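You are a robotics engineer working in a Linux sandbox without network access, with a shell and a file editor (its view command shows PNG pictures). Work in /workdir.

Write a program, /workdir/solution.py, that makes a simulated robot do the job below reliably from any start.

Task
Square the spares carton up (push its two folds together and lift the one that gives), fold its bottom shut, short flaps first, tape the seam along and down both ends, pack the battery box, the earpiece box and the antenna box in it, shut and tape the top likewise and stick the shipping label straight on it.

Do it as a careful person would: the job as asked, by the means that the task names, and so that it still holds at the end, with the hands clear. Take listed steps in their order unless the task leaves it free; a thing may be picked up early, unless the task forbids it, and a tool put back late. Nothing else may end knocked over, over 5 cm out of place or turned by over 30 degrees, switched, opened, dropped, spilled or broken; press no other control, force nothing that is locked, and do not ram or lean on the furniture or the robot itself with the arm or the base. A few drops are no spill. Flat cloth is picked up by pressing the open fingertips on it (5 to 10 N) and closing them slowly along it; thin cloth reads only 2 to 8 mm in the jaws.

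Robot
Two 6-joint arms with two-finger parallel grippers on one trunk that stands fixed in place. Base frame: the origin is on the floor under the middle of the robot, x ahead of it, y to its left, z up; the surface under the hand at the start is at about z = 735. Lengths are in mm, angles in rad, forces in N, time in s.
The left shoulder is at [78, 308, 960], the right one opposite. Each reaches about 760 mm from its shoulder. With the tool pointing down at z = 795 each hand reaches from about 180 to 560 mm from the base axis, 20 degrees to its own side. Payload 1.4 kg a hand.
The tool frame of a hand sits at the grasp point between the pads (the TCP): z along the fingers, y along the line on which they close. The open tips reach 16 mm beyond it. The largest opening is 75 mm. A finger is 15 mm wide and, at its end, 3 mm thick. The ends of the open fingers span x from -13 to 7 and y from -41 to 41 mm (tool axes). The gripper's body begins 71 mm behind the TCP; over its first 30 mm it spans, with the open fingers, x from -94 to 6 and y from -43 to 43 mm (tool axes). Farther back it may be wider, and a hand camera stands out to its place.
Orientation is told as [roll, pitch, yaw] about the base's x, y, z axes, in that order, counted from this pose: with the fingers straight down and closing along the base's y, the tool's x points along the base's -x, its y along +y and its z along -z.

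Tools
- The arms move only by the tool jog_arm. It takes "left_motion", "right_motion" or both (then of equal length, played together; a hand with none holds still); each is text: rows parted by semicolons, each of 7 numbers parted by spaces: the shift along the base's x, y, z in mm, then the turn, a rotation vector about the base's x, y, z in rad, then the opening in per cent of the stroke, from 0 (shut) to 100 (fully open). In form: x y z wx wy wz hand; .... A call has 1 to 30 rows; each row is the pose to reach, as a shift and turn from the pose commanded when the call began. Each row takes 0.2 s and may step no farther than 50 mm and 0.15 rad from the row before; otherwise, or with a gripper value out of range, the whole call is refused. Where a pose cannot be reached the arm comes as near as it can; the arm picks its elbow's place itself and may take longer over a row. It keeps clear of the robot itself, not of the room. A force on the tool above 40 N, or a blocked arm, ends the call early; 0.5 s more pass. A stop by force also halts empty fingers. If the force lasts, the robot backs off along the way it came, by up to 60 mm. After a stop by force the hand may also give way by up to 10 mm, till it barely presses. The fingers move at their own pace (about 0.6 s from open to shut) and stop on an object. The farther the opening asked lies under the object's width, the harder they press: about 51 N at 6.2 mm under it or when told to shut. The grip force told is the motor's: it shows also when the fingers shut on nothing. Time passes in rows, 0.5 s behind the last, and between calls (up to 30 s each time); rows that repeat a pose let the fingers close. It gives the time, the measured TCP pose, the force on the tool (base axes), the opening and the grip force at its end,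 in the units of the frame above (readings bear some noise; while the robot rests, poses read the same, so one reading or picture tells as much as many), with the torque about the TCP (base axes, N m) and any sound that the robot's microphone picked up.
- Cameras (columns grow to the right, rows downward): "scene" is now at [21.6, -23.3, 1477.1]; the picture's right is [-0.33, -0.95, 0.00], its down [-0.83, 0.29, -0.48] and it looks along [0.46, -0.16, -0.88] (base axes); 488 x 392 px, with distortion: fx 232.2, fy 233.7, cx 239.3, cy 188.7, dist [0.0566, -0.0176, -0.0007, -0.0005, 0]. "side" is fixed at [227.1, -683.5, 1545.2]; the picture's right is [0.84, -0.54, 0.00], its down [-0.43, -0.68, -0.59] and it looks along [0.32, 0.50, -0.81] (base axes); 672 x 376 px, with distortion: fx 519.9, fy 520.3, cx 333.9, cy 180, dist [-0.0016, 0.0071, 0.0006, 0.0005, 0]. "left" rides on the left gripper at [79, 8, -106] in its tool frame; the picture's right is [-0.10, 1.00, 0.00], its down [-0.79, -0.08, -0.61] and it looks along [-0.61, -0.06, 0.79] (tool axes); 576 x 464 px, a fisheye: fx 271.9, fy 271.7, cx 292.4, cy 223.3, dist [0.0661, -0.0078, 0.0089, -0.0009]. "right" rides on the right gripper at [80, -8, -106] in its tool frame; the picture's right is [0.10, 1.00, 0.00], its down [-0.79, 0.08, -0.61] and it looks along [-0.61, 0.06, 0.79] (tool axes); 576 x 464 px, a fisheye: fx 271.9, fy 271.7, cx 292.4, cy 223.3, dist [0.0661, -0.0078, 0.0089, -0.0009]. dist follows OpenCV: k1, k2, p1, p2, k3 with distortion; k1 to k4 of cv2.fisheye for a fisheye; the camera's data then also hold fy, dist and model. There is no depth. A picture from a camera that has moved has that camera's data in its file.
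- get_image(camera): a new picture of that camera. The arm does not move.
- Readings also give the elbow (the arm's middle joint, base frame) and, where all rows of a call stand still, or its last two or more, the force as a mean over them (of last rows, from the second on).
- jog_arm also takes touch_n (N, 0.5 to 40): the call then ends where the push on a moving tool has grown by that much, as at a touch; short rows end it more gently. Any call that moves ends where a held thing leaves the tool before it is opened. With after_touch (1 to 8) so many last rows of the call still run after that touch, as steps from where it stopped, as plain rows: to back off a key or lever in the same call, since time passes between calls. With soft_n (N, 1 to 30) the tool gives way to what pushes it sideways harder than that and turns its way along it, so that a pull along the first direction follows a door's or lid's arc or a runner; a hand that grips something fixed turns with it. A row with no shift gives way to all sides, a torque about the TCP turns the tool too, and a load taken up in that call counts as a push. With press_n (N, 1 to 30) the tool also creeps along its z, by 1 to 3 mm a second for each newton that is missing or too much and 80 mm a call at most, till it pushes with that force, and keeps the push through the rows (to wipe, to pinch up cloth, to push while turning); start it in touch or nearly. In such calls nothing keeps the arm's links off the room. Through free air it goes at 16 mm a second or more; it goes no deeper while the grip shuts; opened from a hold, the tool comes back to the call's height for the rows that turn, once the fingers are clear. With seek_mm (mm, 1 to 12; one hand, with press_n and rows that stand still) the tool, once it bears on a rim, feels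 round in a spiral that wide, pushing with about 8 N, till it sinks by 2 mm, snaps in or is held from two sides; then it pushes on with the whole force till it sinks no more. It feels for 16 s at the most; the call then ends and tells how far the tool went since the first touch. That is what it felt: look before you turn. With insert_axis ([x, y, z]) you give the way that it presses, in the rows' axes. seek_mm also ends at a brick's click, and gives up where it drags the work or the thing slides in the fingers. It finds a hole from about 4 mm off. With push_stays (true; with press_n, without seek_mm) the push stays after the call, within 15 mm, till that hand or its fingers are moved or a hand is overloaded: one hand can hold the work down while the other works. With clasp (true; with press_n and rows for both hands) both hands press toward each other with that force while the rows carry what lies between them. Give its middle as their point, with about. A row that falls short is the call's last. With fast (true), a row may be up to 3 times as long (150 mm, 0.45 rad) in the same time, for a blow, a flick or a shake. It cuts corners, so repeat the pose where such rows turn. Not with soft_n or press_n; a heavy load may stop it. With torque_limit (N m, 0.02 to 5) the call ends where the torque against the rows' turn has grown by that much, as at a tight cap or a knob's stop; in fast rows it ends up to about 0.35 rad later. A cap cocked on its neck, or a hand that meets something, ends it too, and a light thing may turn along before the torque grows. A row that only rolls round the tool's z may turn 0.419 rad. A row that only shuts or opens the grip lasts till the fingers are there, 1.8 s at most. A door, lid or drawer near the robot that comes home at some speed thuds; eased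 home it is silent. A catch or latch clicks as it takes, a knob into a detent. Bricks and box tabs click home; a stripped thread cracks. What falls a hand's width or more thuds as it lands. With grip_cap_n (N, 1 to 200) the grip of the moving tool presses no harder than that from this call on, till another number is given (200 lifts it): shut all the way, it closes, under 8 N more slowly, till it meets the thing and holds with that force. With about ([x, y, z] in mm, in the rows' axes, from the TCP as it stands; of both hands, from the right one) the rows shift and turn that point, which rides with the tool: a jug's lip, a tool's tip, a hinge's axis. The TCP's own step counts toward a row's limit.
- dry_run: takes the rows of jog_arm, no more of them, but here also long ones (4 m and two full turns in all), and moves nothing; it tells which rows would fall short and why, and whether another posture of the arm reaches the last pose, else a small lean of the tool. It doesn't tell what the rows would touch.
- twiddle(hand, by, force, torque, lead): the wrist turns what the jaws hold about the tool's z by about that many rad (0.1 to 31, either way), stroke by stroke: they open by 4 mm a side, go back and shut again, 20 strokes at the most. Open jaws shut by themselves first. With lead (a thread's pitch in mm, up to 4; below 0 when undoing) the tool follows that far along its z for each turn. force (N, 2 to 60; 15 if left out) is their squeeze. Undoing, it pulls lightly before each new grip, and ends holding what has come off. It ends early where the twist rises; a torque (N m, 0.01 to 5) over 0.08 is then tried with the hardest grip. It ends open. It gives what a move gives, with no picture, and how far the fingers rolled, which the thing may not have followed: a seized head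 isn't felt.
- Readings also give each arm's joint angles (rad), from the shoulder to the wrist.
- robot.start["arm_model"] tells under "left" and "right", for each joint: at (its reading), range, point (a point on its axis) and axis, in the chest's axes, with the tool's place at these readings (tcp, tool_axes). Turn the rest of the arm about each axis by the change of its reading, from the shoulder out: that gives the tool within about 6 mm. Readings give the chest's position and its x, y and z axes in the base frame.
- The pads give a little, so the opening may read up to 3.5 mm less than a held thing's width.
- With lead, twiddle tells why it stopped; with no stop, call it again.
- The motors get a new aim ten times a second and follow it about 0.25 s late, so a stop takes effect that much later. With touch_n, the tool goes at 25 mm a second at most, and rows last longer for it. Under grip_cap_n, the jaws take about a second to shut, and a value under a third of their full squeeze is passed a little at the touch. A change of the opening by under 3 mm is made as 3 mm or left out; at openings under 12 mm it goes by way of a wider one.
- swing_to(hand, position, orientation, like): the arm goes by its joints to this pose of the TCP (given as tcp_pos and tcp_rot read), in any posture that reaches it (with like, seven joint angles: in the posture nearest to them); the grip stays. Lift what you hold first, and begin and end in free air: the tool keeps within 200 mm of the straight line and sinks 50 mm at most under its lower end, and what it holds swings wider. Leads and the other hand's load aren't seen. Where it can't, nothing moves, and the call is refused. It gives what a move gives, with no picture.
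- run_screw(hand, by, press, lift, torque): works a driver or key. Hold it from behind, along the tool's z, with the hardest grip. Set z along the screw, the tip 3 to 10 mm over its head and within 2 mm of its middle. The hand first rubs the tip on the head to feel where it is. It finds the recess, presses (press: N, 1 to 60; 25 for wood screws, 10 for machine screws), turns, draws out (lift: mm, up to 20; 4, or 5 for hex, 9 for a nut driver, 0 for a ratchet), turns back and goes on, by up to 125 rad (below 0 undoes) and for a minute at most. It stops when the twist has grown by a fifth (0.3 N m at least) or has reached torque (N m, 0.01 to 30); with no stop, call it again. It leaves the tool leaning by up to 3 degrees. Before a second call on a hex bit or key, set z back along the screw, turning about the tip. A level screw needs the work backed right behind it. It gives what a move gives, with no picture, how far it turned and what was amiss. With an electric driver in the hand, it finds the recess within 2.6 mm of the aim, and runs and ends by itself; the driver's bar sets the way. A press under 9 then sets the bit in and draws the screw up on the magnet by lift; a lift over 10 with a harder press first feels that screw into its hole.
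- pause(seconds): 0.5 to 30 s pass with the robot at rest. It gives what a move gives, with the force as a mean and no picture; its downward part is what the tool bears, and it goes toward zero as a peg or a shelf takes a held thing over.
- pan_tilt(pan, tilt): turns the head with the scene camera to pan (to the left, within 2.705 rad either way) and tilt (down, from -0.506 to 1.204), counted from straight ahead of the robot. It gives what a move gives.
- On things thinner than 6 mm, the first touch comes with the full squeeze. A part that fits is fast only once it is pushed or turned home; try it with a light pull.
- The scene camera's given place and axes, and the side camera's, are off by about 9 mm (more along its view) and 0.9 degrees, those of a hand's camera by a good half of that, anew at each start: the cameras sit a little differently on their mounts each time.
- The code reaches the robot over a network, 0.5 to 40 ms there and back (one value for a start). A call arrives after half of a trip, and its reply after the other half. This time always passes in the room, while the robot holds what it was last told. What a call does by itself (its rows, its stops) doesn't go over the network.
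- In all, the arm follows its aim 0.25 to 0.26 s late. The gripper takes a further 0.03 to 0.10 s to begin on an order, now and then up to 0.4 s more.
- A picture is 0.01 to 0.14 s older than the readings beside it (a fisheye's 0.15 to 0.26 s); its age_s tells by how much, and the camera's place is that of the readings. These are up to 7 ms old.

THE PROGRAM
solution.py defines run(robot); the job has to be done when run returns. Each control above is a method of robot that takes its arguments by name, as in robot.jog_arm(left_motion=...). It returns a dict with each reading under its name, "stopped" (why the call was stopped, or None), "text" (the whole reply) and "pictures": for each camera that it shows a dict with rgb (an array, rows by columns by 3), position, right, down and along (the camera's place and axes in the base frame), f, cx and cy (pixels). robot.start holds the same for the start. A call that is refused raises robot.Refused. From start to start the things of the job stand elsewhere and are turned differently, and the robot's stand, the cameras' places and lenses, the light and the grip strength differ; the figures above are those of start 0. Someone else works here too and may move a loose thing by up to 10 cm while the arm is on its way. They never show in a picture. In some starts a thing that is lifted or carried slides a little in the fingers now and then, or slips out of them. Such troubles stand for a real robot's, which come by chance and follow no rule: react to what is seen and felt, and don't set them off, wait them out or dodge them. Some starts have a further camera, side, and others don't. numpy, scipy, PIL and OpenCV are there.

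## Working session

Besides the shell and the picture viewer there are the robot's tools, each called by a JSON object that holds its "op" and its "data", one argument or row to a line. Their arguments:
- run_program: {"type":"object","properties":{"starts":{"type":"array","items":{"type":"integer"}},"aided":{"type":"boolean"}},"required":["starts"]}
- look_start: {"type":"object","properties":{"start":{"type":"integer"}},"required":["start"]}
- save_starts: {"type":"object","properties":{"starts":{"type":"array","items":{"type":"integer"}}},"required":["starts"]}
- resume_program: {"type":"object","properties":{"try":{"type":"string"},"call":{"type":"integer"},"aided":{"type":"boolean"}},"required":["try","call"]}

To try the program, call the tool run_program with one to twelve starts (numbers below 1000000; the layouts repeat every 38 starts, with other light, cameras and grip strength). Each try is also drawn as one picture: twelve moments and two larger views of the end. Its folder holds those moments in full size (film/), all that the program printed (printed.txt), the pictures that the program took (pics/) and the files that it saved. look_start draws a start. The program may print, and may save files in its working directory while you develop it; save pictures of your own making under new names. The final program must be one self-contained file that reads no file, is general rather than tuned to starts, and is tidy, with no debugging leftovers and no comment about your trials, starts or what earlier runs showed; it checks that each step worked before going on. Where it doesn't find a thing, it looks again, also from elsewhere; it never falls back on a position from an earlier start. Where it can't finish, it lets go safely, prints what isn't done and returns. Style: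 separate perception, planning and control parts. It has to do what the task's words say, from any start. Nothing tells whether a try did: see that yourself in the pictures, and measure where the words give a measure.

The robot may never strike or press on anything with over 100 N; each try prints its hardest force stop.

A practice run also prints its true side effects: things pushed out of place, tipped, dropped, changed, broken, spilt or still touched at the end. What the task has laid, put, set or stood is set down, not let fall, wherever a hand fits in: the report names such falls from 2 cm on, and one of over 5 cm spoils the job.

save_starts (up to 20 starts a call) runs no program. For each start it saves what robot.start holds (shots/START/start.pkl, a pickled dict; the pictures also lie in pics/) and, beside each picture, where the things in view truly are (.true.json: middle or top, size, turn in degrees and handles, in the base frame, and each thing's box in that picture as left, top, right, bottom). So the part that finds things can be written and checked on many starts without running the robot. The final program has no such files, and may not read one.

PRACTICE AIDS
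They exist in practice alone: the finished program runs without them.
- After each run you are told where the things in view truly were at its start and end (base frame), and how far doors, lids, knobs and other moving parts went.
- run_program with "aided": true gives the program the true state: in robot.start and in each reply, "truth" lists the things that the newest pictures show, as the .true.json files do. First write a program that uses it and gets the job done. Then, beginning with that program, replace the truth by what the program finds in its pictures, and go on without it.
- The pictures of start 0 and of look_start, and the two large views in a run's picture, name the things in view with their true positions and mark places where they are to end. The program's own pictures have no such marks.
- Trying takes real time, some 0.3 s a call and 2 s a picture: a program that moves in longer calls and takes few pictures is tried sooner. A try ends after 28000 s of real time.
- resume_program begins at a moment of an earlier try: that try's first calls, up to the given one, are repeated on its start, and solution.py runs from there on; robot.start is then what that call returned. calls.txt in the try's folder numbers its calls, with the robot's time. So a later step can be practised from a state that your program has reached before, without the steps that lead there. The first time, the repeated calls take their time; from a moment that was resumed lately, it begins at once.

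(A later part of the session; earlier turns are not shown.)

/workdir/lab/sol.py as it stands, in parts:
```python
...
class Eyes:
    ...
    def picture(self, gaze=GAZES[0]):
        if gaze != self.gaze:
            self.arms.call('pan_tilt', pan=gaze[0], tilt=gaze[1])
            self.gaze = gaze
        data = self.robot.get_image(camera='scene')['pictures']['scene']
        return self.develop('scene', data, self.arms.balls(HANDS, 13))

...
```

```bash
cd /workdir && awk '/def fold_shut/,/def tape\(/' src/job.py; awk 'NR>150 && NR<260' runs/129_start3021/calls.txt | tr '\n' ';' | sed 's/ s / /g; s/jog_arm/J/g; s/get_image/I/g; s/pan_tilt/P/g'
```

```text
    def fold_shut(self):
        carton = self.see_standing()
        taping_spot = self.layout.taping[carton.rim]
        standing = [side for side in SHORT_FLAPS if not self.lies_flat(side)]
        if standing and carton.back < 30:
            way = short_folding_way(carton, standing[0], self.arms.around('right', 'carton'))
            spot = carton if way.score > 0.2 else self.layout.folding(carton, self.arms.obstacles('carton', 'table'))
            leaning = max(LONG_FLAPS, key=partial(getattr, carton))
            if getattr(carton, standing[0]) < 45 and (self.jammed or getattr(carton, leaning) > 3.5):
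                self.splay(leaning)
            elif way.score > 0 and carton.near(spot, 15, 4):
                self.fold_short_flap(standing[0], way)
            else:
                self.tow(spot)
        elif carton.back < 30 and not carton.near(taping_spot, 20, 5):
            self.tow(taping_spot)
        else:
            return self.fold_long_flaps()

    def lies_flat(self, side):
        """A short flap that springs back too far would jam the long ones, so it is overfolded again if in doubt."""
        times = self.overfolded.count(side)
        return times > 0 and getattr(self.carton, side) > np.interp(times, (1, 2, 3), (87.5, 79, 66))

    def splay(self, side):
        """A long flap that leans inward blocks the short ones."""
        self.jammed = False
        way = workable(splaying_way(self.carton, side, self.arms.around('left', 'carton')), 'bend a long flap out')
        self.pinch(way)
        self.things['carton'] = replace(self.carton, **{side: 0})
        self.arms.go(step=6, turn=0.05, left=[way.aim(i, push=-3 * EZ) for i in (1, 2, 3)])
        self.arms.pause(3)
        self.arms.go(step=6, turn=0.05, left=[way.aim(i) for i in (4, 5)])
        self.unpinch()

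    def fold_short_flap(self, side, way):
        arms, angle = self.arms, getattr(self.carton, side)
        first = min(1 + np.abs(SHORT_FOLD[1:] - angle).argmin(), ON_TIPS)
        arms.loads['right'] = FINGERTIPS
        arms.travel('right', Aim(way.p[first] + 28 * EZ, way.R[first], 0))
        self.unfolded.add(side)
        if first < ON_TIPS:
            arms.go(step=8, right=[way.aim(i, push=-7 * EZ) for i in range(first, ON_TIPS)])
            tip = way.tip(ON_TIPS) * vec(1, 1, 0) + arms.point('right') * EZ
            self.jammed = tip[2] > way.tip(ON_TIPS - 1)[2] + 15
            if self.jammed:
                raise Failed(f'the {side} flap does not give')
            arms.go(rise=3, right=[tip_aim(tip, way.R[i], push=-2.5 * EZ) for i in (ON_TIPS - 1, ON_TIPS)])
        self.overfold_flap(side, way)
        arms.go(right=[way.aim(i, push=ZERO) for i in range(len(SHORT_FOLD) - 2, ON_TIPS - 4, -1)])
        self.things['carton'] = replace(self.carton, **{side: 88})

    def overfold_flap(self, side, way):
        """Holds a short flap far beyond flat for a while, so that it springs back to flat."""
        arms, down = self.arms, np.interp(SHORT_FOLD, (100, 145), (3, 6.5))
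        for i in (ON_TIPS + 1, ON_TIPS + 2):
            for force in range(3, 17, 3):
                arms.go(step=8, right=way.aim(i, push=-force * EZ))
                if arms.point('right')[2] < way.tip(i)[2] + 5:
                    break
            else:
                raise Failed(f'the {side} flap is stuck')
        arms.go(step=8, turn=0.06, right=[way.aim(i, push=-down[i] * EZ) for i in range(ON_TIPS + 3, len(down))])
        arms.pause(10)
        self.overfolded.append(side)

    def fold_long_flaps(self):
        standing = [side for side in LONG_FLAPS if getattr(self.carton, side) < 33]
        if standing:
            self.fold_long_flap(standing[0])
        return not standing

    def fold_long_flap(self, side):
        arms, outward = self.arms, self.carton.crease(side)[1][:, 0]
        way = workable(long_folding_way(self.carton, side, self.arms.around('left', 'carton')), 'fold a long flap')
        down = np.interp(LONG_FOLD, (0, 25, 45, 60, 90), (10, 11, 9, 14, 14))
        inward = np.interp(LONG_FOLD, (0, 10, 20, 45), (0, 3, 3, 0))
        if self.tries and side == 'back':
            self.hold_short_flap(way)
        arms.travel('left', way.aim(0, 0))
        self.unfolded.add(side)
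        aims = [way.aim(i, 0, -down[i] * EZ - inward[i] * outward) for i in range(len(down))]
        for first, last in ((1, 1), (2, 4), (5, 5), (6, 6), (7, 9)):
            arms.go(step=10, turn=0.07, left=aims[first:last + 1])
            if arms.point('left')[2] > way.tip(last)[2] + (18 if last < 9 else 25):
                self.overfolded, self.tries = [] if self.tries else self.overfolded, self.tries + 1
                raise Failed(f'the {side} flap does not give')
        if arms.point('left')[2] < self.carton.rim - 15:
            raise Failed(f'the fingertips slipped off the {side} flap')
        arms.pause(6)
        arms.go(left=[Aim(push=ZERO), Aim(way.p[-1] + 45 * EZ + 5 * outward),
                      Aim(way.p[-1] + 95 * EZ + 15 * outward, way.R[-3])])
        self.things['carton'], self.unfolded = replace(self.carton, **{side: 52}), set()
        self.free('right')

    def hold_short_flap(self, folding):
        """The right hand keeps a short flap that has sprung back from jamming the long one."""
        way = flap_holding_way(self.carton, folding, self.arms.around('right', 'carton'))
        if way.score > 0:
            self.arms.travel('right', way.aim(0, 0))
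            self.arms.go(step=10, right=way.aim(1))

    # Taping -----------------------------------------------------------------------------------------------------------

    def tape(self):
151 261.9 I;152 268.8 J;153 271.8 J;154 273.5 J;155 280.0 J;156 281.9 J;157 284.7 J;158 288.8 J;159 288.8 I;160 289.1 I;161 293.8 J;162 298.2 J;163 300.1 J;164 300.9 J;165 301.9 J;166 304.5 J;167 315.0 pause;168 318.5 J;169 323.3 J;170 323.3 I;171 325.4 P;172 325.4 I;173 327.8 P;174 327.8 I;175 330.4 J;176 332.2 J;177 333.4 P;178 333.4 I;179 335.6 P;180 335.6 I;181 338.0 P;182 338.0 I;183 340.5 J;184 342.2 J;185 343.5 P;186 343.5 I;187 345.2 P;188 345.2 I;189 347.1 P;190 347.1 I;191 349.1 J;192 350.8 J;193 352.1 P;194 352.1 I;195 353.8 P;196 353.8 I;197 355.7 P;198 355.7 I;199 357.8 J;200 359.5 J;201 360.7 P;202 360.8 I;203 362.4 P;204 362.4 I;205 364.3 P;206 364.3 I;207 366.3 J;208 368.0 J;209 369.2 P;210 369.3 I;211 370.9 P;212 370.9 I;213 372.8 P;214 372.8 I;215 374.9 J;216 376.6 J;217 377.8 P;218 377.8 I;219 379.6 P;220 379.6 I;221 381.5 P;222 381.5 I;223 383.4 J;224 385.2 J;225 386.4 P;226 386.4 I;227 388.1 P;228 388.1 I;229 390.0 P;230 390.1 I;231 392.0 J;232 393.8 J;233 395.0 P;234 395.0 I;235 396.7 P;236 396.7 I;237 398.6 P;238 398.6 I;239 400.6 J;240 402.4 J;241 403.6 P;242 403.6 I;243 405.3 P;244 405.3 I;245 407.2 P;246 407.2 I;247 409.2 J;248 410.9 J;249 412.2 P;250 412.2 I;251 413.9 P;252 413.9 I;253 415.8 P;254 415.8 I;255 417.9 J;256 419.6 J;257 420.8 P;258 420.8 I;259 422.5 P;
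```

```bash
cd /workdir && cat src/control.py; grep -n "SHORT_FOLD\|ON_TIPS" src/planning.py; awk '/^SHORT_FOLD/,/^def long_folding_way/' src/planning.py
```

```text
from planning import *

# ======================================================================================================================
# Control
# ======================================================================================================================

STIFFNESS = 1000 * vec(80, 80, 80, 10, 10, 10)          # of the joints, in N mm for one rad
MOST_BEND = 0.4                                         # a joint that lags by more counts as blocked
RESTS = {'left': (vec(330, 380, 1000), vec(200, 560, 1000)), 'right': (vec(300, -540, 1000), vec(130, -640, 1000))}


class Load:
    """In tool axes: the point that a hand pushes with, and the balance point, weight and balls of what it holds."""

    def __init__(self, point=ZERO, balance=ZERO, weight=0.0, balls=None):
        self.point, self.balance, self.weight, self.balls = point, balance, weight, balls

    def wrench(self, R, push):
        lift = self.weight * EZ
        return np.r_[push + lift, np.cross(R @ self.point, push) + np.cross(R @ self.balance, lift)]


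class Arms:
    """Moves the arms. Their joints are springs, so a hand exerts a force by being sent beyond where it is to be."""

    def __init__(self, robot):
        self.robot, self.state = robot, robot.start
        self.things, self.sounds, self.unsure = {}, '', set(HANDS)
        self.sent, self.aims, self.loads = {}, {}, dict.fromkeys(HANDS, Load())
        for hand in HANDS:
            self.accept(hand, min(100.0, self.width(hand) / STROKE))

    def accept(self, hand, grip):
        """Takes the place where a hand is for the place where it was sent."""
        self.sent[hand], self.aims[hand] = self.reading(hand), Aim(*self.pose(hand), grip, ZERO)

    def reading(self, hand):
        turn = Rotation.from_euler('xyz', self.state[hand + '_tcp_rot']).as_matrix()
        return vec(*self.state[hand + '_tcp_pos']), turn @ DOWN

    def pose(self, hand):
        return tool_pose(hand, self.joints(hand))

    def point(self, hand, in_tool=TIP * EZ):
        p, R = self.pose(hand)
        return p + R @ in_tool

    def joints(self, hand):
        return true_joints(hand, *self.reading(hand))

    def width(self, hand):
        return self.state[hand + '_width']

    def force(self, hand):
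        """What the hand exerts, by how far its joints are bent."""
        joints, R, load = self.joints(hand), self.pose(hand)[1], self.loads[hand]
        levers = jacobian(hand, joints).T
        torques = STIFFNESS * (true_joints(hand, *self.sent[hand]) - joints) - levers @ load.wrench(R, ZERO)
        levers = levers[:, :3] + np.cross(levers[:, 3:], R @ load.point)
        trust = vec(1, 1, 1, 6, 6, 6)
        return np.linalg.lstsq(levers * trust[:, None], torques * trust, rcond=None)[0]

    def tool(self, hand, grip=None):
        return tool_balls(self.width(hand) / STROKE if grip is None else grip, self.loads[hand].balls)

    def balls(self, hands, extra):
        covers = [arm_balls(hand, self.joints(hand), self.tool(hand)) for hand in hands]
        middles, radii = (np.concatenate(part) for part in zip(*covers))
        return Balls(middles, radii + extra * np.where(radii > 30, 1.5, 1))

    def obstacles(self, *without):
        return [block for name, thing in self.things.items() if name not in without for block in thing.blocks()]

    def around(self, hand, *without):
        """What a hand that works alone has to keep clear of."""
        return self.obstacles(*without) + [self.balls([OTHER[hand]], 15)]

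    def command(self, hand, aim):
        """The pose to send for an aim."""
        joints, margin = solve(hand, aim.p, aim.R)
        if margin < -0.12:
            raise Failed(f'the {hand} hand cannot reach {aim.p.round()}')
        bends = jacobian(hand, joints).T @ self.loads[hand].wrench(aim.R, aim.push) / STIFFNESS
        joints = joints + bends / max(1, np.abs(bends).max() / MOST_BEND)
        motors = np.clip(joints - FLAWS[hand].angles, LOWEST + vec(0, 0, 0.25, 0, 0, 0) + 0.01, HIGHEST - 0.01)
        p, R = tool_pose(hand, motors)
        return p - FLAWS[hand].shift, R

    def call(self, control, **arguments):
        try:
            self.state = getattr(self.robot, control)(**arguments)
        except self.robot.Refused as refusal:
            raise Failed(f'{control} was refused: {refusal}') from refusal
        self.sounds += f" {self.state.get('heard', '')}"

    def pause(self, seconds):
        self.call('pause', seconds=seconds)

    def play(self, aims, **options):
        """Plays lists of aims of equal length, one list for a hand."""
        rows = [{hand: (self.command(hand, aim), aim) for hand, aim in zip(aims, now)} for now in zip(*aims.values())]
        while rows:
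            rows = list(self.bridged(rows))
            rows = rows[self.send(rows[:30], options):]

    def bridged(self, rows):
        """The rows, with more between them where a step would be too long."""
        last = self.sent
        for row in rows:
            parts = 1 + int(max(max(norm(p - last[hand][0]) / 48, norm(rotvec(R @ last[hand][1].T)) / 0.145)
                                for hand, ((p, R), _) in row.items()))
            for part in range(1, parts + 1):
                yield {hand: (between(last[hand], pose, part / parts), aim) for hand, (pose, aim) in row.items()}
            last = {hand: pose for hand, (pose, _) in row.items()}

    def send(self, rows, options):
        """Plays rows and tells how many are done with. A hold that is lost on the way is for the caller to check.

        After a stop, a hand counts as sent to where it was; so does an idle hand that sags then.
        """
        def text(hand, pose, aim):
            p, R = self.sent[hand]
            return ' '.join(f'{number:.4f}' for number in (*pose[0] - p, *rotvec(pose[1] @ R.T), aim.grip))

        motions = {hand + '_motion': '; '.join(text(hand, *row[hand]) for row in rows) for hand in rows[0]}
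        idle = {hand: self.reading(hand) for hand in HANDS if hand not in rows[0]}
        self.call('jog_arm', **motions, **options)
        short = next((f'{key}: {value}' for key, value in self.state.items() if 'out of reach' in key), None)
        trouble = self.state['stopped'] or short
        if not trouble:
            for hand, (pose, aim) in rows[-1].items():
                self.sent[hand], self.aims[hand] = pose, aim
            return len(rows)
        number = re.search(r'row (\d+)', trouble)
        done = int(number[1]) if number else 1
        for hand, (_, aim) in rows[done - 1].items():
            self.accept(hand, aim.grip)
        self.sent.update({hand: was for hand, was in idle.items() if norm(self.reading(hand)[0] - was[0]) > 4})
        self.unsure.update(HANDS)
        if 'left the tool' in trouble:
            return max(done - 1, 1)
        lack = re.search(r'short by ([\d.]+) mm and ([\d.]+) rad', trouble)
        if lack and float(lack[1]) < 8 and float(lack[2]) < 0.12:
            return done
        raise Stopped(f'a move ended early: {trouble}')

    def go(self, step=25.0, turn=0.1, rise=4.0, cap=None, **hands):
        """Straight moves through aims, for one hand or both in step. step, turn, rise: mm, rad and N for a row."""
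        ways = {hand: [way] if isinstance(way, Aim) else list(way) for hand, way in hands.items()}
        rows = {hand: [self.aims[hand]] for hand in ways}
        for i in range(max(map(len, ways.values()))):
            legs = {hand: (rows[hand][-1], way[:i + 1][-1].after(rows[hand][-1])) for hand, way in ways.items()}
            count = 1 + int(0.999 * max(max(norm(b.p - a.p) / step, norm(rotvec(b.R @ a.R.T)) / turn,
                                            norm(b.push - a.push) / rise) for a, b in legs.values()))
            for hand, (a, b) in legs.items():
                rows[hand] += [Aim(*between((a.p, a.R), (b.p, b.R), share), b.grip, a.push + (b.push - a.push) * share)
                               for share in np.arange(1, count + 1) / count]
        self.play({hand: aims[1:] for hand, aims in rows.items()}, **({'grip_cap_n': cap} if cap else {}))

    def jaws(self, hand, *grips, cap=None):
        self.go(cap=cap, **{hand: [Aim(grip=grip) for grip in grips]})

    def travel(self, hand, goal, step=45.0, turn=0.14):
        """Takes a hand through free air to an aim, round what stands in the way."""
        last = self.aims[hand]
        goal = replace(goal.after(last), push=ZERO)
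        self.command(hand, goal)
        way = route(hand, solve(hand, last.p, last.R)[0], solve(hand, goal.p, goal.R)[0],
                    self.tool(hand, max(last.grip, goal.grip)), self.around(hand))
        if way is None:
            raise Failed(f'the {hand} arm has no free way to {goal.p.round()}')
        fine = np.vstack([np.linspace(a, b, 60) for a, b in zip(way, way[1:])])
        p, R = tool_pose(hand, fine)
        lengths = np.maximum(norm(np.diff(p, axis=0)) / step, norm(np.diff(R.reshape(-1, 9), axis=0)) / 1.414 / turn)
        passed = np.r_[0, np.cumsum(lengths)]
        marks = np.linspace(0, passed[-1], int(passed[-1]) + 2)[1:]
        joints = np.column_stack([np.interp(marks, passed, angles) for angles in fine.T])
        self.play({hand: [Aim(*tool_pose(hand, row), goal.grip, ZERO) for row in joints]})

    def rest(self, hands=HANDS, wide=False):
        """Takes the hands out of the head camera's view, the one with more room first."""
        def room_of(hand):
            return clearance(hand, self.joints(hand), self.tool(hand), self.obstacles())

        for hand in sorted(hands, key=room_of, reverse=True):
            goal = Aim(RESTS[hand][wide], attitude(20, 0))
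            if norm(self.aims[hand].p - goal.p) > 1:
                self.travel(hand, goal)
            if hand in self.unsure:
                p, R = self.command(hand, self.aims[hand])
                self.call('swing_to', hand=hand, position=p.tolist(), like=list(self.state[hand + '_joint angles']),
                          orientation=Rotation.from_matrix(R @ DOWN).as_euler('xyz').tolist())
                self.sent[hand] = p, R
                self.unsure.remove(hand)

    def at_rest(self, hand):
        return min(norm(self.aims[hand].p - rest) for rest in RESTS[hand]) < 10

    def relax(self):
        """Ends the push of both hands, where they have got to."""
        busy = {hand: Aim(*self.pose(hand), push=ZERO) for hand in HANDS if not self.at_rest(hand)}
        if busy:
            self.go(**busy)

    def release(self, hand):
        """Opens a hand where it is, unless it is shut on nothing."""
        if self.width(hand) > 1:
            aim = replace(self.aims[hand], grip=np.clip(self.width(hand) / STROKE + 15, 60, 100))
            self.send([{hand: (self.sent[hand], aim)}] * 3, {'grip_cap_n': 200})

    def draw_back(self, hand):
        """Draws a hand back and up as far as it can reach."""
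        self.loads[hand] = Load()
        for choices in (((45, 10), (30, 0)), ((15, 60), (15, 30))):
            aim = self.aims[hand]
            goals = [aim.p - back * aim.R[:, 2] + up * EZ for back, up in choices]
            goals = [p for p in goals if ease(hand, p[None, None], aim.R[None, None], self.tool(hand), [])[0] > 0]
            if goals:
                self.go(step=15, **{hand: Aim(goals[0])})
351:SHORT_FOLD = vec(0, 0, 12, 25, 38, 52, 67, 76, 84, 95, 110, 128, 143, 156)
352:ON_TIPS = 7                                             # from this station on, the fingertips bear on the flap
379:    return folding_way('right', carton, side, SHORT_FOLD, np.interp(SHORT_FOLD, (67, 76, 110), (0, 0.66, 1)),
SHORT_FOLD = vec(0, 0, 12, 25, 38, 52, 67, 76, 84, 95, 110, 128, 143, 156)
ON_TIPS = 7                                             # from this station on, the fingertips bear on the flap
LONG_FOLD = vec(0, 0, 10, 20, 32, 45, 57, 70, 82, 92)
SPLAY = -16


def folding_way(hand, carton, side, angles, turned, choices, obstacles, liking=0.0):
    """Shut fingers lie across a flap's edge from inside and bear it down; then they turn and go on with their tips.

    choices: rows of the place along the crease, the first and last tilt, and the first and last heading from outward.
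    """
    middle, axes, _ = carton.crease(side)
    outward, crease = axes[:, 0], axes[:, 1]
    place, tilt0, tilt1, off0, off1 = choices[:, :, None]
    R = attitude(tilt0 + (tilt1 - tilt0) * turned, heading(outward) + off0 + (off1 - off0) * turned)
    along, outside = (ry(-angles) @ EZ) @ axes.T, (ry(-angles) @ EX) @ axes.T
    slant = R[..., 2] @ crease
    over = np.clip((R[..., 2] * outside).sum(-1) / np.sqrt(1 - slant ** 2), 0, 1)[..., None]
    place = place + 23 * slant[:, :1] / np.sqrt(1 - slant[:, :1] ** 2)
    edge = middle + 2 * EZ + place[..., None] * crease + FLAP * along
    tips = edge - 23 * np.sqrt(1 - over ** 2) * along + (23 * over + 6) * outside
    tips[:, 0] += 25 * EZ
    return tip_way(hand, tips, R, SHUT_HAND, obstacles, liking=liking)


def short_folding_way(carton, side, obstacles):
    place, tilt0, tilt1, off, kept = grid((-20, 0, 20), (66, 70), (20, 30), range(-20, 21, 10), (0, 0.5, 1))
    deep = replace(carton, **{other: 130 for other in SHORT_FLAPS if getattr(carton, other) > 45})
    return folding_way('right', carton, side, SHORT_FOLD, np.interp(SHORT_FOLD, (67, 76, 110), (0, 0.66, 1)),
                       np.array([place, tilt0, tilt1, off, off * kept]), obstacles + deep.blocks(without=[side]),
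                       tilt0 / 10 + tilt1 / 100 - np.abs(off) / 150)


def long_folding_way(carton, side, obstacles):
```

```bash
cd /workdir && cat lab/build.py; cat lab/hook.py; cat lab/lg.sh; cat lab/sum.sh
```

```text
"""python3 lab/build.py [final|dev] [TRY CALL]  -> lab/sol.py and solution.py"""
import sys,re,os
parts='geometry things perception planning control eyes job'.split()
text='\n\n'.join(re.sub(r'^from (%s) import \*\n'%'|'.join(parts),'',open(f'/workdir/src/{p}.py').read(),flags=re.M).strip('\n')+'\n' for p in parts)
open('/workdir/lab/sol.py','w').write(text)
a=sys.argv[1:]
if a and a[0]=='final': open('/workdir/solution.py','w').write(text)
elif a and a[0]=='dev':
    open('/workdir/solution.py','w').write(f"import sys\nsys.path.insert(0,'/workdir/lab')\nimport hook\nOPT=dict({','.join(a[1:])})\ndef run(robot): hook.run(robot,**OPT)\n")
print(len(text.split('\n')),'lines;',sum(len(l)>120 for l in text.split('\n')),'long')
import time,shutil
if a: shutil.copy('/workdir/lab/sol.py','/workdir/keep/src_hist/%s.py'%time.strftime('%d_%H%M%S'))
# undefined / unused names and attributes
import ast,dis,builtins,types
code=compile(text,'sol','exec'); ns={'__name__':'solcheck'}
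m=types.ModuleType('solcheck'); sys.modules['solcheck']=m; ns=m.__dict__; exec(code,ns)
used=set()
def walk(c):
    for i in dis.get_instructions(c):
        if i.opname in('LOAD_GLOBAL','LOAD_NAME'):
            used.add(i.argval)
            if i.opname=='LOAD_GLOBAL' and i.argval not in ns and not hasattr(builtins,i.argval): print('UNDEFINED',i.argval,'in',c.co_qualname)
    for k in c.co_consts:
        if isinstance(k,types.CodeType): walk(k)
walk(code)
print('unused globals:',[k for k in ns if not k.startswith('__') and k not in used and k!='run'])
tree=ast.parse(text)
attrs={n.attr for n in ast.walk(tree) if isinstance(n,ast.Attribute) and isinstance(n.ctx,ast.Load)}
stored={n.attr for n in ast.walk(tree) if isinstance(n,ast.Attribute) and isinstance(n.ctx,ast.Store)}
members={}
for c in ast.walk(tree):
    if isinstance(c,ast.ClassDef):
        own={n.attr for n in ast.walk(c) if isinstance(n,ast.Attribute) and isinstance(n.ctx,ast.Store) and isinstance(n.value,ast.Name) and n.value.id=='self'}
        members[c.name]=own|set(dir(ns[c.name]))|set(getattr(ns[c.name],'__dataclass_fields__',()))
        un=[f.name for f in c.body if isinstance(f,ast.FunctionDef) and f.name not in attrs and not f.name.startswith('__')]
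        if un: print('unused methods',c.name,un)
for c in ast.walk(tree):
    if isinstance(c,ast.ClassDef):
        for n in ast.walk(c):
            if isinstance(n,ast.Attribute):
                v=ast.unparse(n.value)
                k={'self':c.name,'self.arms':'Arms','arms':'Arms','self.eyes':'Eyes','self.job':'Job','job':'Job','self.layout':'Layout','self.job.eyes':'Eyes'}.get(v)
                if k and c.name!='Picture' and n.attr not in members[k] and not any(n.attr in members[s.__name__] for s in ns[k].__subclasses__()): print('NO ATTR',v,n.attr,'line',n.lineno)
for f in ast.walk(tree):
    if isinstance(f,ast.FunctionDef):
        st={n.id for n in ast.walk(f) if isinstance(n,ast.Name) and isinstance(n.ctx,ast.Store)}|{a.arg for a in f.args.args}
        ld={n.id for n in ast.walk(f) if isinstance(n,ast.Name) and isinstance(n.ctx,ast.Load)}
        un=st-ld-{'_','self'}
        if un and f.name!='place': print('unused locals',f.name,un)
import pickle,os,sys,time,traceback,glob,io,numpy as np
import sol as S
from tru import *
np.set_printoptions(precision=1,suppress=True,linewidth=200)
_f=None
def log(*a):
    global _f
    if _f is None: _f=open('log.txt','a')
    print(*a,file=_f,flush=True)
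KNOWN=('stops so far','stopped','text','t','truth','pictures','chest position','chest axes','head pan, tilt')
def caller():
    f=sys._getframe(2); names=[]
    while f:
        if type(f.f_locals.get('self')).__name__ in('Job','Taping') and f.f_code.co_name not in('repeat','<lambda>'): names.append(f.f_code.co_name)
        f=f.f_back
    return '<'.join(names[:2])
class Spy:
    def __init__(s,robot):
        s._r=robot; s.start=robot.start; s.Refused=robot.Refused; s.n=0; s.T={}; s.all={}; s.hist=open('hist.pkl','ab'); s.said=''; s.job=None; s.t=0; s.heard=''
        s._t(robot.start)
    def _t(s,r):
        if r.get('truth'): s.T={t['name']:t for t in r['truth']}; s.all.update(s.T)
    def __getattr__(s,name):
        f=getattr(s._r,name)
        def g(**kw):
            s.n+=1; who=caller()
            try: r=f(**kw)
            except s.Refused as e:
                log('#%d %s REFUSED %s'%(s.n,name,e)); raise
            s._t(r); s.t=r.get('t',s.t)
            pickle.dump((s.n,name,kw,{k:v for k,v in r.items() if k not in('pictures','text')},who),s.hist); s.hist.flush()
            if name=='get_image': log('#%d'%s.n,who,'pic',kw['camera']); return r
            if name=='pan_tilt': return r
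            hs=[h for h in S.HANDS if h+'_motion' in kw or kw.get('hand')==h]
            ex={k:v for k,v in r.items() if k not in KNOWN and not any(k==h+x for h in S.HANDS for x in('_tcp_pos','_tcp_rot','_wrist_force','_torque','_width','_grip_force','_joint angles','_elbow','_mean force'," joints allow a turn about the tool's z of"))}
            now=show(true_carton(S,s.T)) if s.T else ''
            log('#%d t%.0f'%(s.n,s.t),who,name if name!='jog_arm' else '',*['%s%s F%s w%.1f'%(h[0].upper(),np.array(r[h+'_tcp_pos']).round().astype(int),np.array(r[h+'_wrist_force']).round().astype(int),r[h+'_width']) for h in hs],'STOP '+str(r['stopped']) if r.get('stopped') else '',ex or '','| '+now if now!=s.said else '')
            s.said=now
            return r
        return g
class P(pickle.Pickler):
    def persistent_id(s,o): return 'robot' if isinstance(o,Spy) else None
def records(run,robot=None):
    class U(pickle.Unpickler):
        def persistent_load(s,k): return robot
    f=open('/workdir/runs/'+run+'/keep.pkl','rb')
    while True:
        try: yield U(f).load()
        except EOFError: return
S.Job0=S.Job
class Stop(BaseException): pass
def run(robot,resume=None,upto=99,extra=None,fallback=False,fine=None,turns=999,sets={}):
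    vars(S).update(sets)
    spy=Spy(robot); first=0; t0=time.time()
    if resume:
        n,first,job=[k for k in records(resume[0],spy) if k[0]==resume[1]][-1]; spy.n=n
        S.FLAWS.update(getattr(job,'flaws',{}))
        for k,v in dict(overfolded=['left','right']*2*(first in(5,9)),carried=None,unchecked=None,tries=0,effort=1.0,misreading=-6.0,jammed=False).items(): vars(job).setdefault(k,v)
        job.packed=set(job.packed)
        vars(job.eyes).setdefault('shades',{})
        if 'left_tcp_pos' in robot.start: job.arms.state=robot.start
    else: job=S.Job(spy)
    spy.job=job; eyes=open('eye.pkl','ab')
    said=[]
    def say(*a):
        log('!!',*a); said.append(a[0][:40])
        if len(said)<4: print('#%d'%spy.n,' '.join(a)[:90])
        if said[-3:]==[said[-1]]*3: raise Stop
    S.print=say
    find,picture,hand_picture=S.Eyes.note,S.Eyes.picture,S.Eyes.hand_picture
    def find2(s,name,*a,**k):
        try: t=find(s,name,*a,**k)
        except S.Failed:
            t=true_thing(S,spy.all,name)
            if not fallback or t is None or isinstance(t,str): raise
            if isinstance(t,S.Carton): t=S.replace(t,skew=0,**{f:getattr(s.arms.things[name],f,0) for f in S.SIDES if getattr(t,f)==-99})
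            s.arms.things[name]=t; log('!! FALLBACK',name)
        log('   SEE',name,show(t),'| true',show(true_thing(S,spy.T,name))); return t
    def keep(f,cam):
        def g(s,*a,**k):
            p=f(s,*a,**k); pickle.dump(dict(n=spy.n,cam=cam or a[0],who=caller(),arms=p.arms,mount=s.mounts.get(cam or a[0]),flaws=dict(S.FLAWS),data={k:v for k,v in p.data.items() if k!='rgb'},things=dict(s.arms.things),truth=spy.T,
               state={k:v for k,v in s.arms.state.items() if k not in('pictures','text','truth')},grasp=job.grasp),eyes); eyes.flush(); return p
        return g
    S.Eyes.note,S.Eyes.picture,S.Eyes.hand_picture=find2,keep(picture,'scene'),keep(hand_picture,None)
    import extras; extras.patch(S,spy,job,log)
    if fine: extras.fine(S,spy,log,*fine)
    if getattr(S,"PATCH",None): getattr(extras,S.PATCH)(S,spy,log)
    count=[0]
    if extra: return getattr(extras,extra)(S,spy,job,log)
    plan=job.plan; keepf=open('keep.pkl','ab')
    def wrap(i,what,step):
        def g():
            count[0]+=1
            if i>upto or count[0]>turns: raise Stop
            job.flaws=dict(S.FLAWS); P(keepf).dump((spy.n,i,job)); keepf.flush()
            log('== %d %s @%d t%.0f cpu%.0f real%.0f'%(i,what,spy.n,spy.t,time.process_time(),time.time()-t0)); return step()
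        return g
    steps=[(what,wrap(i,what,step),turns) for i,(what,step,turns) in enumerate(plan())][first:]
    S.Job.plan=lambda s:steps
    class J:
        def __new__(c,r): return job
    S.Job=J
    job.__class__=S.Job0; S.Job0.__qualname__='Job0'
    try: S.run(spy)
    except Stop: pass
    except Exception: log(traceback.format_exc()); print(traceback.format_exc()[-700:])
    if robot.__class__.__name__!='Fake': robot.pan_tilt(pan=2.6,tilt=0)
    log('== END @%d t%.0f cpu%.0f real%.0f'%(spy.n,spy.t,time.process_time(),time.time()-t0))
#!/bin/bash
# lg.sh RUN[/START] [from] [to] : log without pictures
r=${1%%/*}; s='*'; [[ $1 == */* ]] && s=${1##*/}
awk -v a=${2:-0} -v b=${3:-99999} '/^#[0-9]/{n=substr($1,2)+0} n>=a&&n<=b' /workdir/runs/$(printf %03d $((10#$r)))_start$s/log.txt | grep -v " pic \|see_boxes  \|^#[0-9]* t[0-9]* see_[a-z<_]*  [LR]" | sed 's/  */ /g; s/\[ /[/g; s/ w0.0//g; s/<[a-z_]* / /' | cut -c1-${W:-150}
#!/bin/bash
# sum.sh RUN : steps and troubles of each start
for d in /workdir/runs/$(printf %03d $((10#$1)))_start*; do echo -n "${d##*start}: "; awk '/^== END/{printf "END %s %s %s",$3,$4,$6; next} /^==/{for(i=1;i<=NF;i++) if($i~/^@/) c=$i; if($2!=l) printf "| %s%s ",$2,c; else printf "%s ",c; l=$2} /^!!/{s=$0; sub(/^!! (Trouble: )?/,"",s); printf "[%s] ",substr(s,1,70)} /Error/{printf "[%s] ",$0}' $d/log.txt; echo; done
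```

```bash
cd /workdir && export OMP_NUM_THREADS=1 PYTHONPATH=$PYTHONPATH:lab:tmp && ls runs/129_start3021/pics | grep png | awk -F_ '$1>120 && $1<180' | tr '\n' ' '; python3 lab/crop.py tmp/a.png 3 3 150,50,390,250 runs/129_start3021/pics/15*_scene.png runs/129_start3021/pics/16*_scene.png runs/129_start3021/pics/171_scene.png; cat src/geometry.py | sed -n 1,266p
```

```text
124_scene.png 135_scene.png 136_scene.png 137_scene.png 138_scene.png 142_scene.png 174_scene.png 175_scene.png """Squares a flat carton up, tapes its bottom, packs three boxes, tapes the top and sticks the label on.

Lengths are in mm and forces in N. Angles are in degrees, but for those of the joints, which are in rad.
The parts: geometry, the things of the job, perception, planning, control, and the steps of the job.
"""
import re
from contextlib import suppress
from dataclasses import dataclass, replace
from functools import partial
from itertools import combinations, permutations, product

import cv2
import numpy as np
from scipy.optimize import least_squares
from scipy.spatial.transform import Rotation

# ======================================================================================================================
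# Geometry
# ======================================================================================================================

EX, EY, EZ = np.eye(3)
ZERO = np.zeros(3)
DOWN = np.diag([-1.0, 1.0, -1.0])                       # tool axes with the fingers straight down
AHEAD = np.array([[0, 0, 1.0], [0, 1, 0], [-1, 0, 0]])  # tool axes with all joints at zero
HANDS = ('left', 'right')
OTHER = {'left': 'right', 'right': 'left'}
ARM_FOOT = {'left': np.array([60.0, 300.0, 960.0]), 'right': np.array([60.0, -300.0, 960.0])}
LOWEST = np.array([-2.58, -1.535, -1.535, -1.535, -1.535, -2.059])
HIGHEST = np.array([2.58, 2.059, 1.483, 1.535, 1.535, 2.059])
UPPER_ARM, FOREARM, FOREARM_BEND = 264.0, np.hypot(245, 60), np.arctan2(60, 245)
TIP = 16.0                                              # from the TCP to the fingertips
HAND_CAMERA = np.array([79.0, 0.0, -106.0])             # in tool axes
STROKE = 0.75                                           # mm of opening for one per cent


class Failed(Exception):
    """A step could not be done; the text says what was amiss."""


class Stopped(Failed):
    """The robot ended a move early."""


@dataclass(frozen=True)
class Flaw:
    """How an arm differs from what its motors read: by an angle in each joint, and by a shift as a whole."""
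    angles: np.ndarray
    shift: np.ndarray


FLAWS = dict.fromkeys(HANDS, Flaw(np.zeros(6), ZERO))   # as far as they have been measured


def vec(*numbers):
    return np.array(numbers, float)


def norm(v):
    return np.linalg.norm(v, axis=-1)


def unit(v):
    return v / norm(v)[..., None]


def sin(angle):
    return np.sin(np.radians(angle))


def cos(angle):
    return np.cos(np.radians(angle))


def ramp(value, low, high):
    return np.clip((value - low) / (high - low), 0, 1)


def heading(v):
    return np.degrees(np.arctan2(v[1], v[0]))


def wrapped(angle, period=360):
    return (angle + period / 2) % period - period / 2


def spin(axis, radians):
    """Rotation matrices about a coordinate axis, for one angle or an array of them."""
    c, s = np.cos(radians), np.sin(radians)
    R = np.zeros(np.shape(radians) + (3, 3))
    i, j = (axis + 1) % 3, (axis + 2) % 3
    R[..., axis, axis], R[..., i, i], R[..., j, j], R[..., j, i], R[..., i, j] = 1, c, c, s, -s
    return R


def rx(angle):
    return spin(0, np.radians(angle))


def ry(angle):
    return spin(1, np.radians(angle))


def rz(angle):
    return spin(2, np.radians(angle))


def from_rotvec(v):
    return Rotation.from_rotvec(v).as_matrix()


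def rotvec(R):
    return Rotation.from_matrix(R).as_rotvec()


def frame(z, x):
    """Axes with this z, and with their x as near to this x as can be."""
    z = unit(z)
    x = unit(x - z * (x @ z))
    return np.column_stack([x, np.cross(z, x), z])


def attitude(tilt, toward, roll=0.0):
    """Tool axes: the fingers tilted from straight down toward a heading, then rolled about themselves."""
    return rz(toward) @ ry(-np.asarray(tilt)) @ DOWN @ rz(roll)


def grid(*choices):
    """One column for each list of choices, with a row for each of their combinations."""
    return np.array(list(product(*choices)), float).T


def between(a, b, share):
    """The pose a share of the way from pose a to pose b."""
    return a[0] + (b[0] - a[0]) * share, from_rotvec(rotvec(b[1] @ a[1].T) * share) @ a[1]


def outline(faces, count=10):
    """Points on the edges of faces."""
    share = np.linspace(0, 1, count, endpoint=False)[:, None, None, None]
    return (faces * (1 - share) + np.roll(faces, -1, 1) * share).reshape(-1, 3)


def links(hand, joints):
    """Shoulder, elbow, start of the forearm, wrist, wrist hub and TCP, and the tool's axes, for joints (..., 6)."""
    R = spin(2, joints[..., 0])
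    shoulder = ARM_FOOT[hand] + FLAWS[hand].shift + R @ vec(20, 0, 0)
    R = R @ spin(1, joints[..., 1])
    elbow = shoulder + R @ vec(0, 0, UPPER_ARM)
    R = R @ spin(1, joints[..., 2])
    fore, wrist = elbow + R @ vec(40, 0, 55), elbow + R @ vec(245, 0, 60)
    R = R @ spin(1, joints[..., 3])
    hub = wrist + R @ vec(74, 0, 0)
    R = R @ spin(2, -joints[..., 4]) @ spin(0, joints[..., 5])
    return shoulder, elbow, fore, wrist, hub, hub + R @ vec(166.3, 0, -44), R @ AHEAD


def tool_pose(hand, joints):
    return links(hand, joints)[5:]


def solve(hand, p, R):
    """The joints for tool poses (..., 3), (..., 3, 3), and their least margin to a limit: below 0 is out of reach."""
    hub = p - 166.3 * R[..., 2] - 44 * R[..., 0] - ARM_FOOT[hand] - FLAWS[hand].shift
    swing = np.arctan2(hub[..., 1], hub[..., 0])
    M = spin(2, -swing) @ R @ AHEAD.T
    pitch = np.arctan2(-M[..., 2, 0], M[..., 0, 0])
    out, up = np.hypot(hub[..., 0], hub[..., 1]) - 20 - 74 * np.cos(pitch), hub[..., 2] + 74 * np.sin(pitch)
    span = np.hypot(out, up)
    bend = np.arccos(np.clip((span ** 2 - UPPER_ARM ** 2 - FOREARM ** 2) / (2 * UPPER_ARM * FOREARM), -1, 1))
    shoulder = np.arctan2(out, up) - np.arctan2(FOREARM * np.sin(bend), UPPER_ARM + FOREARM * np.cos(bend))
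    elbow = bend - np.pi / 2 + FOREARM_BEND
    joints = np.stack([swing, shoulder, elbow, pitch - shoulder - elbow, -np.arcsin(np.clip(M[..., 1, 0], -1, 1)),
                       np.arctan2(-M[..., 1, 2], M[..., 1, 1])], -1)
    motors = joints - FLAWS[hand].angles
    margin = np.minimum(motors - LOWEST, HIGHEST - motors).min(-1)
    return joints, np.minimum(margin, (UPPER_ARM + FOREARM - 8 - span) / 100)


def true_joints(hand, p, R):
    """Where the joints really are when this tool pose is read."""
    return solve(hand, p + FLAWS[hand].shift, R)[0] + FLAWS[hand].angles


def jacobian(hand, joints):
    """6 x 6: the TCP's shift and turn for a unit turn of each joint."""
    shoulder, elbow, _, wrist, hub, p, R = links(hand, joints)
    pitch_axis = spin(2, joints[0]) @ EY
    axes = [EZ, pitch_axis, pitch_axis, pitch_axis, np.cross(pitch_axis, unit(hub - wrist)), R[:, 2]]
    at = [ARM_FOOT[hand] + FLAWS[hand].shift, shoulder, elbow, wrist, hub, hub]
    return np.column_stack([np.r_[np.cross(axis, p - point), axis] for axis, point in zip(axes, at)])


def beyond(points, half):
    """How far points lie outside a box with these half sizes round the origin; below 0 is inside."""
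    excess = np.abs(points) - half
    return norm(np.maximum(excess, 0)) + np.minimum(excess.max(-1), 0)


class Block:
    """A box in the room: its middle, its axes and its half sizes."""

    def __init__(self, middle, R, half):
        self.middle, self.R, self.half = np.array(middle, float), R, np.array(half, float)

    def gap(self, points):
        return beyond((points - self.middle) @ self.R, self.half)

    def grown(self, by):
        """The block with its upright sides set farther out."""
        return Block(self.middle, self.R, self.half + (by, by, 0))

    def sunk(self, depth):
        return Block(self.middle - depth * EZ, self.R, self.half)

    def faces(self):
        """The six faces, each as four corners."""
        square = vec((-1, -1), (1, -1), (1, 1), (-1, 1))
        unit_faces = np.array([np.insert(square, axis, side, 1) for axis in range(3) for side in (-1, 1)])
        return self.middle + (unit_faces * self.half) @ self.R.T


class Disc:
    """A round thing that lies flat."""

    def __init__(self, middle, radius, half_height):
        self.middle, self.half = middle, vec(radius, half_height)

    def gap(self, points):
        off = points - self.middle
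        return beyond(np.stack([norm(off[..., :2]), off[..., 2]], -1), self.half)


class Balls:
    """A body in the room, covered by balls."""

    def __init__(self, middles, radii):
        self.middles, self.radii = middles.reshape(-1, 3), np.broadcast_to(radii, middles.shape[:-1]).ravel()

    def gap(self, points):
        squares = (points ** 2).sum(-1)[..., None] - 2 * points @ self.middles.T + (self.middles ** 2).sum(-1)
        return (np.sqrt(np.maximum(squares, 0)) - self.radii).min(-1)


PLATFORM = Block((-32, 0, 593), np.eye(3), (200, 390, 300))
MAST = Block((0, 0, 1250), np.eye(3), (50, 50, 350))
HAND_BALLS = vec((-44, 0, -200, 42), (-44, 0, -150, 42), (-66, 0, -92, 42), (-26, 0, -92, 42),
                 (79, 0, -106, 20), (35, 0, -125, 14))
FINGER_BALLS = vec((-3, 2, 9, 8), (-8, 5, -8, 13), (-18, 9, -32, 20), (-34, 12, -58, 26), (-7, 17, -62, 16),
                   (-78, 10, -63, 17))
ARM_RADII = vec(40, 40, 40, 40, 37, 37, 37, 37, 40, 39)


def tool_balls(grip, held=None):
    """Balls (x, y, z, radius in tool axes) that cover the hand at this opening, and what it holds."""
    finger = FINGER_BALLS + vec(0, grip * STROKE / 2, 0, 0)
    return np.vstack([HAND_BALLS, finger, finger * vec(1, -1, 1, 1)] + ([] if held is None else [held]))


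def arm_balls(hand, joints, tool):
    """The middles (..., n, 3) and radii (n) of balls that cover an arm, from the shoulder out, and its tool."""
    shoulder, elbow, fore, wrist, hub, p, R = links(hand, joints)
    motor = hub + 70 * np.cross(unit(hub - wrist), spin(2, joints[..., 0]) @ EY)
    arm = [shoulder + (elbow - shoulder) * share for share in (0.3, 0.55, 0.8, 1)]
    arm += [fore + (wrist - fore) * share for share in (0, 0.25, 0.5, 0.75, 1)] + [motor]
    middles = np.concatenate([np.stack(arm, -2), p[..., None, :] + tool[:, :3] @ np.swapaxes(R, -1, -2)], -2)
    return middles, np.r_[ARM_RADII, tool[:, 3]][ WARN:0@0.009] global loadsave.cpp:275 findDecoder imread_('runs/129_start3021/pics/15*_scene.png'): can't open/read file: check file path/integrity
Traceback (most recent call last):
  File "/workdir/lab/crop.py", line 7, in <module>
    mont([cv2.imread(f)[b[1]:b[3],b[0]:b[2]] for f in fs],sys.argv[1],int(sys.argv[2]),float(sys.argv[3]),[f.split('/')[-1][:-4] for f in fs])
          ~~~~~~~~~~~~~^^^^^^^^^^^^^^^^^^^^^
TypeError: 'NoneType' object is not subscriptable
```

```bash
cd /workdir && export OMP_NUM_THREADS=1 PYTHONPATH=$PYTHONPATH:lab:tmp && ls runs/129_start3021/pics | grep png | awk -F_ '$1>60 && $1<260' | sed 's/.png//;s/_scene//' | tr '\n' ' '; echo;  awk 'NR>60 && NR<175 && /get_image/ {print $1}' runs/129_start3021/calls.txt | tr '\n' ' '; sed -n 1,140p src/planning.py
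```

```text
063_right 065_right 067_right 070 072 073 074 075 076 077 079_right 089 090 091 092 093 096_left 104 105 106 107 110_left 117 118 119 120 124 135 136 137 138 142 174 175 184 185 197 199 201 205 207 209 213 215 217 221 223 225 229 231 233 237 239 241 245 247 249 253 255 257 
62 63 64 65 66 67 69 77 78 79 80 81 83 89 90 91 92 94 100 101 102 103 106 116 117 118 119 122 150 151 159 160 170 172 174 from things import *

# ======================================================================================================================
# Planning: ways for the arms
# ======================================================================================================================

SHUT_HAND = tool_balls(0)
ENOUGH = 0.45                                           # a way with this score needs no bettering
TOWARD_MIDDLE = {'left': 1, 'right': -1}                # along the carton's a


@dataclass(frozen=True)
class Aim:
    """Where a hand is to be, its opening and the force that it is to exert there. What is left out stays."""
    p: np.ndarray = None
    R: np.ndarray = None
    grip: float = None
    push: np.ndarray = None

    def after(self, last):
        return replace(last, **{name: value for name, value in vars(self).items() if value is not None})


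def tip_aim(tip, R, grip=None, push=None):
    return Aim(tip - TIP * R[:, 2], R, grip, push)


@dataclass(frozen=True)
class Way:
    """Poses for a hand, one after another, and how well they suit its arm: 1 is roomy, below 0 impossible."""
    hand: str
    score: float
    p: np.ndarray
    R: np.ndarray

    def aim(self, index, grip=None, push=None):
        return Aim(self.p[index], self.R[index], grip, push)

    def tip(self, index):
        return self.p[index] + TIP * self.R[index][:, 2]

    def balls(self, tool, extra=0.0):
        middles, radii = arm_balls(self.hand, solve(self.hand, self.p, self.R)[0], tool)
        return Balls(middles, radii + extra)


def workable(way, what):
    if way.score <= 0:
        raise Failed(f'the {way.hand} arm has no room to {what}')
    return way


def clearance(hand, joints, tool, obstacles):
    """The least distance from an arm to the obstacles and to the robot itself."""
    middles, radii = arm_balls(hand, joints, tool)
    gaps = [(obstacle.gap(middles) - radii).min(-1) for obstacle in [*obstacles, MAST]]
    gaps.append((PLATFORM.gap(middles[..., 4:, :]) - radii[4:] - 5).min(-1))
    p, R = tool_pose(hand, joints - FLAWS[hand].angles)  # the robot guards its body by what its motors tell
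    gaps.append(PLATFORM.gap(p - FLAWS[hand].shift + R @ HAND_CAMERA) - 33)
    gaps.append((norm(middles[..., :3, None, :] - middles[..., None, 11:, :]) - 40 - radii[11:]).min((-1, -2)))
    gaps.append((norm(middles[..., 9:, :] - ARM_FOOT[hand]) - 60 - radii[9:]).min(-1))
    return np.min(gaps, 0)


def ease(hand, p, R, tool, obstacles):
    """The scores of n ways of m poses each (p: n, m, 3; R: n, m, 3, 3)."""
    joints, margin = solve(hand, p, R)
    score = np.minimum(margin.min(-1) / 0.4, 1.5)
    score[np.abs(np.diff(joints, axis=1)).max((1, 2), initial=0) > 1.6] = -1
    good = score > 0
    if good.any():
        room = np.minimum(clearance(hand, joints[good], tool, obstacles).min(-1) / 30, 1.5)
        score[good] = np.minimum(score[good], room) + 0.1 * np.maximum(score[good], room) * (room > 0)
    return score


def room_ease(p, R, tool, obstacles):
    """The scores of the same ways by the room that these balls of the tool have, with no regard to the arm."""
    middles = p[..., None, :] + tool[:, :3] @ np.swapaxes(R, -1, -2)
    return np.min([(obstacle.gap(middles) - tool[:, 3]).min((1, 2)) for obstacle in obstacles], 0) / 30


def best_way(hand, p, R, tool, obstacles, limit=np.inf, liking=0.0):
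    """The best of n ways. limit caps their scores, and liking is added to them for the choice."""
    R = np.broadcast_to(R, p.shape + (3,))
    scores = np.minimum(ease(hand, p, R, tool, obstacles), limit)
    best = np.argmax(scores + liking * (scores > 0.1))
    return Way(hand, scores[best], p[best], R[best])


def tip_way(hand, tips, R, tool, obstacles, **options):
    return best_way(hand, tips - TIP * R[..., 2], R, tool, obstacles, **options)


def gliding_way(hand, p, R, obstacles, limit=np.inf):
    """Takes one of n poses at each of m stations (p: m, n, 3), so that the arm has room and the hand turns little."""
    stations, R = np.arange(len(p)), np.broadcast_to(R, p.shape + (3,))
    scores = ease(hand, p.reshape(-1, 1, 3), R.reshape(-1, 1, 3, 3), SHUT_HAND, obstacles).reshape(p.shape[:2])
    scores = np.minimum(scores, limit)
    kept = stations[:, None], np.argsort(-scores)[:, :250]
    scores, p, R = scores[kept], p[kept], R[kept]
    rolls, costs = solve(hand, p, R)[0][..., 5], np.exp(np.minimum(-scores / 0.2, 12))
    total, came_from = costs[0], []
    for i in stations[1:]:
        turning = 3 - R[i - 1].reshape(-1, 9) @ R[i].reshape(-1, 9).T
        options = total[:, None] + 2 * turning + 9 * (np.abs(rolls[i - 1][:, None] - rolls[i]) > 1.5)
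        came_from.append(options.argmin(0))
        total = options.min(0) + costs[i]
    picks = [total.argmin()]
    for before in reversed(came_from):
        picks.insert(0, before[picks[0]])
    return Way(hand, scores[stations, picks].min(), p[stations, picks], R[stations, picks])


def route(hand, start, goal, tool, obstacles, margin=25.0):
    """Joint angles along a short way that keeps clear, or None. Near its ends it may be as close as they are."""
    random, ends = np.random.default_rng(0), np.array([start, goal])
    end_gaps, end_places = clearance(hand, ends, tool, obstacles) - 3, tool_pose(hand, ends)[0]
    low, high = LOWEST + vec(0.1, 0.1, 0.6, 0.1, 0.2, 0.1), HIGHEST - vec(0.1, 0.1, 0.1, 0.1, 0.2, 0.1)

    def rate(ways, steps):
        share = np.linspace(0, 1, steps)[:, None]
        joints = (ways[:, :-1, None] * (1 - share) + ways[:, 1:, None] * share).reshape(len(ways), -1, 6)
        places = tool_pose(hand, joints)[0]
        wanted = np.minimum(margin, (end_gaps + 0.25 * norm(places[..., None, :] - end_places)).min(-1))
        lack = np.maximum(wanted - clearance(hand, joints, tool, obstacles), 0).max(-1)
        return lack, (norm(np.diff(places, axis=1)) + 150 * norm(np.diff(joints, axis=1))).sum(-1) + 300 * lack

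    way = np.linspace(start, goal, 5)
    lack = rate(way[None], 12)[0][0]
    if lack == 0:
        return ends
    for spread in (0.5, 0.5, 0.35, 0.25, 0.15, 0.1, 0.06, 0.6, 0.6, 0.4, 0.4, 0.25, 0.15, 0.1, 0.05):
        noise = 0.6 * random.normal(size=(99, 1, 6)) + 0.5 * random.normal(size=(99, 3, 6))
        ways = np.repeat(way[None], 100, 0)
        ways[1:, 1:-1] = np.clip(way[1:-1] + spread * noise * vec(0.6, 0.7, 0.7, 1, 1, 1), low, high)
        lacks, costs = rate(ways, 8)
        way, lack = ways[costs.argmin()], lacks[costs.argmin()]
        if lack < 2 and spread < 0.07:
            break
```

```bash
cd /workdir && export OMP_NUM_THREADS=1 PYTHONPATH=$PYTHONPATH:lab:tmp && P=runs/129_start3021/pics; python3 lab/crop.py tmp/a.png 3 2.5 150,30,390,230 $P/174_scene.png $P/185_scene.png $P/197_scene.png; cat src/things.py | awk '/^class Carton/,/^class Gun/' | head -90; grep -n "^def " lab/extras.py
```

```text
class Carton(Placed):
    """The carton as it stands, placed by the middle of its rim, with the angles of its upper flaps.

    A flap stands up at 0 and lies flat at 90. The skew turns the short walls out of square.
    """
    rim: float = RIM_BOTTOM_UP
    skew: float = 0.0
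    left: float = 0.0
    right: float = 0.0
    front: float = 0.0
    back: float = 0.0

    @property
    def origin(self):
        return vec(self.x, self.y, self.rim)

    @property
    def play(self):
        """About how far it may be out of square: a taped bottom or folded flaps hold it."""
        return 4.0 if self.rim == RIM_BOTTOM_UP and self.left + self.right < 120 else 0.5

    def crease(self, side):
        """The middle of a flap's crease, axes there (outward, along it, up), and its half length."""
        short = side in SHORT_FLAPS
        outward = self.R @ rz(self.skew * short) @ SIDES[side]
        reach = self.R @ rz(self.skew * (not short)) @ SIDES[side] * ((HALF_LONG if short else HALF_WIDE) - 2)
        middle = self.origin + reach + (-2 if short else 2) * EZ
        return middle, frame(EZ, outward), HALF_WIDE if short else HALF_LONG

    def wall(self, side):
        middle, R, half = self.crease(side)
        height = middle[2] - TABLE
        return Block(middle - height / 2 * EZ, R, (2, half, height / 2))

    def flap(self, side):
        middle, R, half = self.crease(side)
        R = R @ ry(-getattr(self, side))
        return Block(middle + R[:, 2] * FLAP / 2, R, (2, half - 4, FLAP / 2))

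    def blocks(self, without=()):
        return [part(side) for side in SIDES if side not in without for part in (self.wall, self.flap)]

    def body(self):
        """The carton up to its rim, as one block."""
        height = self.rim + 4 - TABLE
        return self.block((0, 0, 4 - height / 2), (HALF_LONG, HALF_WIDE, height / 2))

    def faces(self):
        return np.array([block.faces()[1] for block in self.blocks()] + [self.body().faces()[4]])

    def shut(self):
        return replace(self, left=90, right=90, front=90, back=90)
3:def patch(S,spy,job,log):
32:def fine(S,spy,log,who,cam=None):
43:def calib(S,spy,job,log):
60:def ends(S,spy,job,log):
65:def bodymap(S,spy,job,log):
88:def sq(S,spy,job,log):
124:def ramp(S,spy,log):
```

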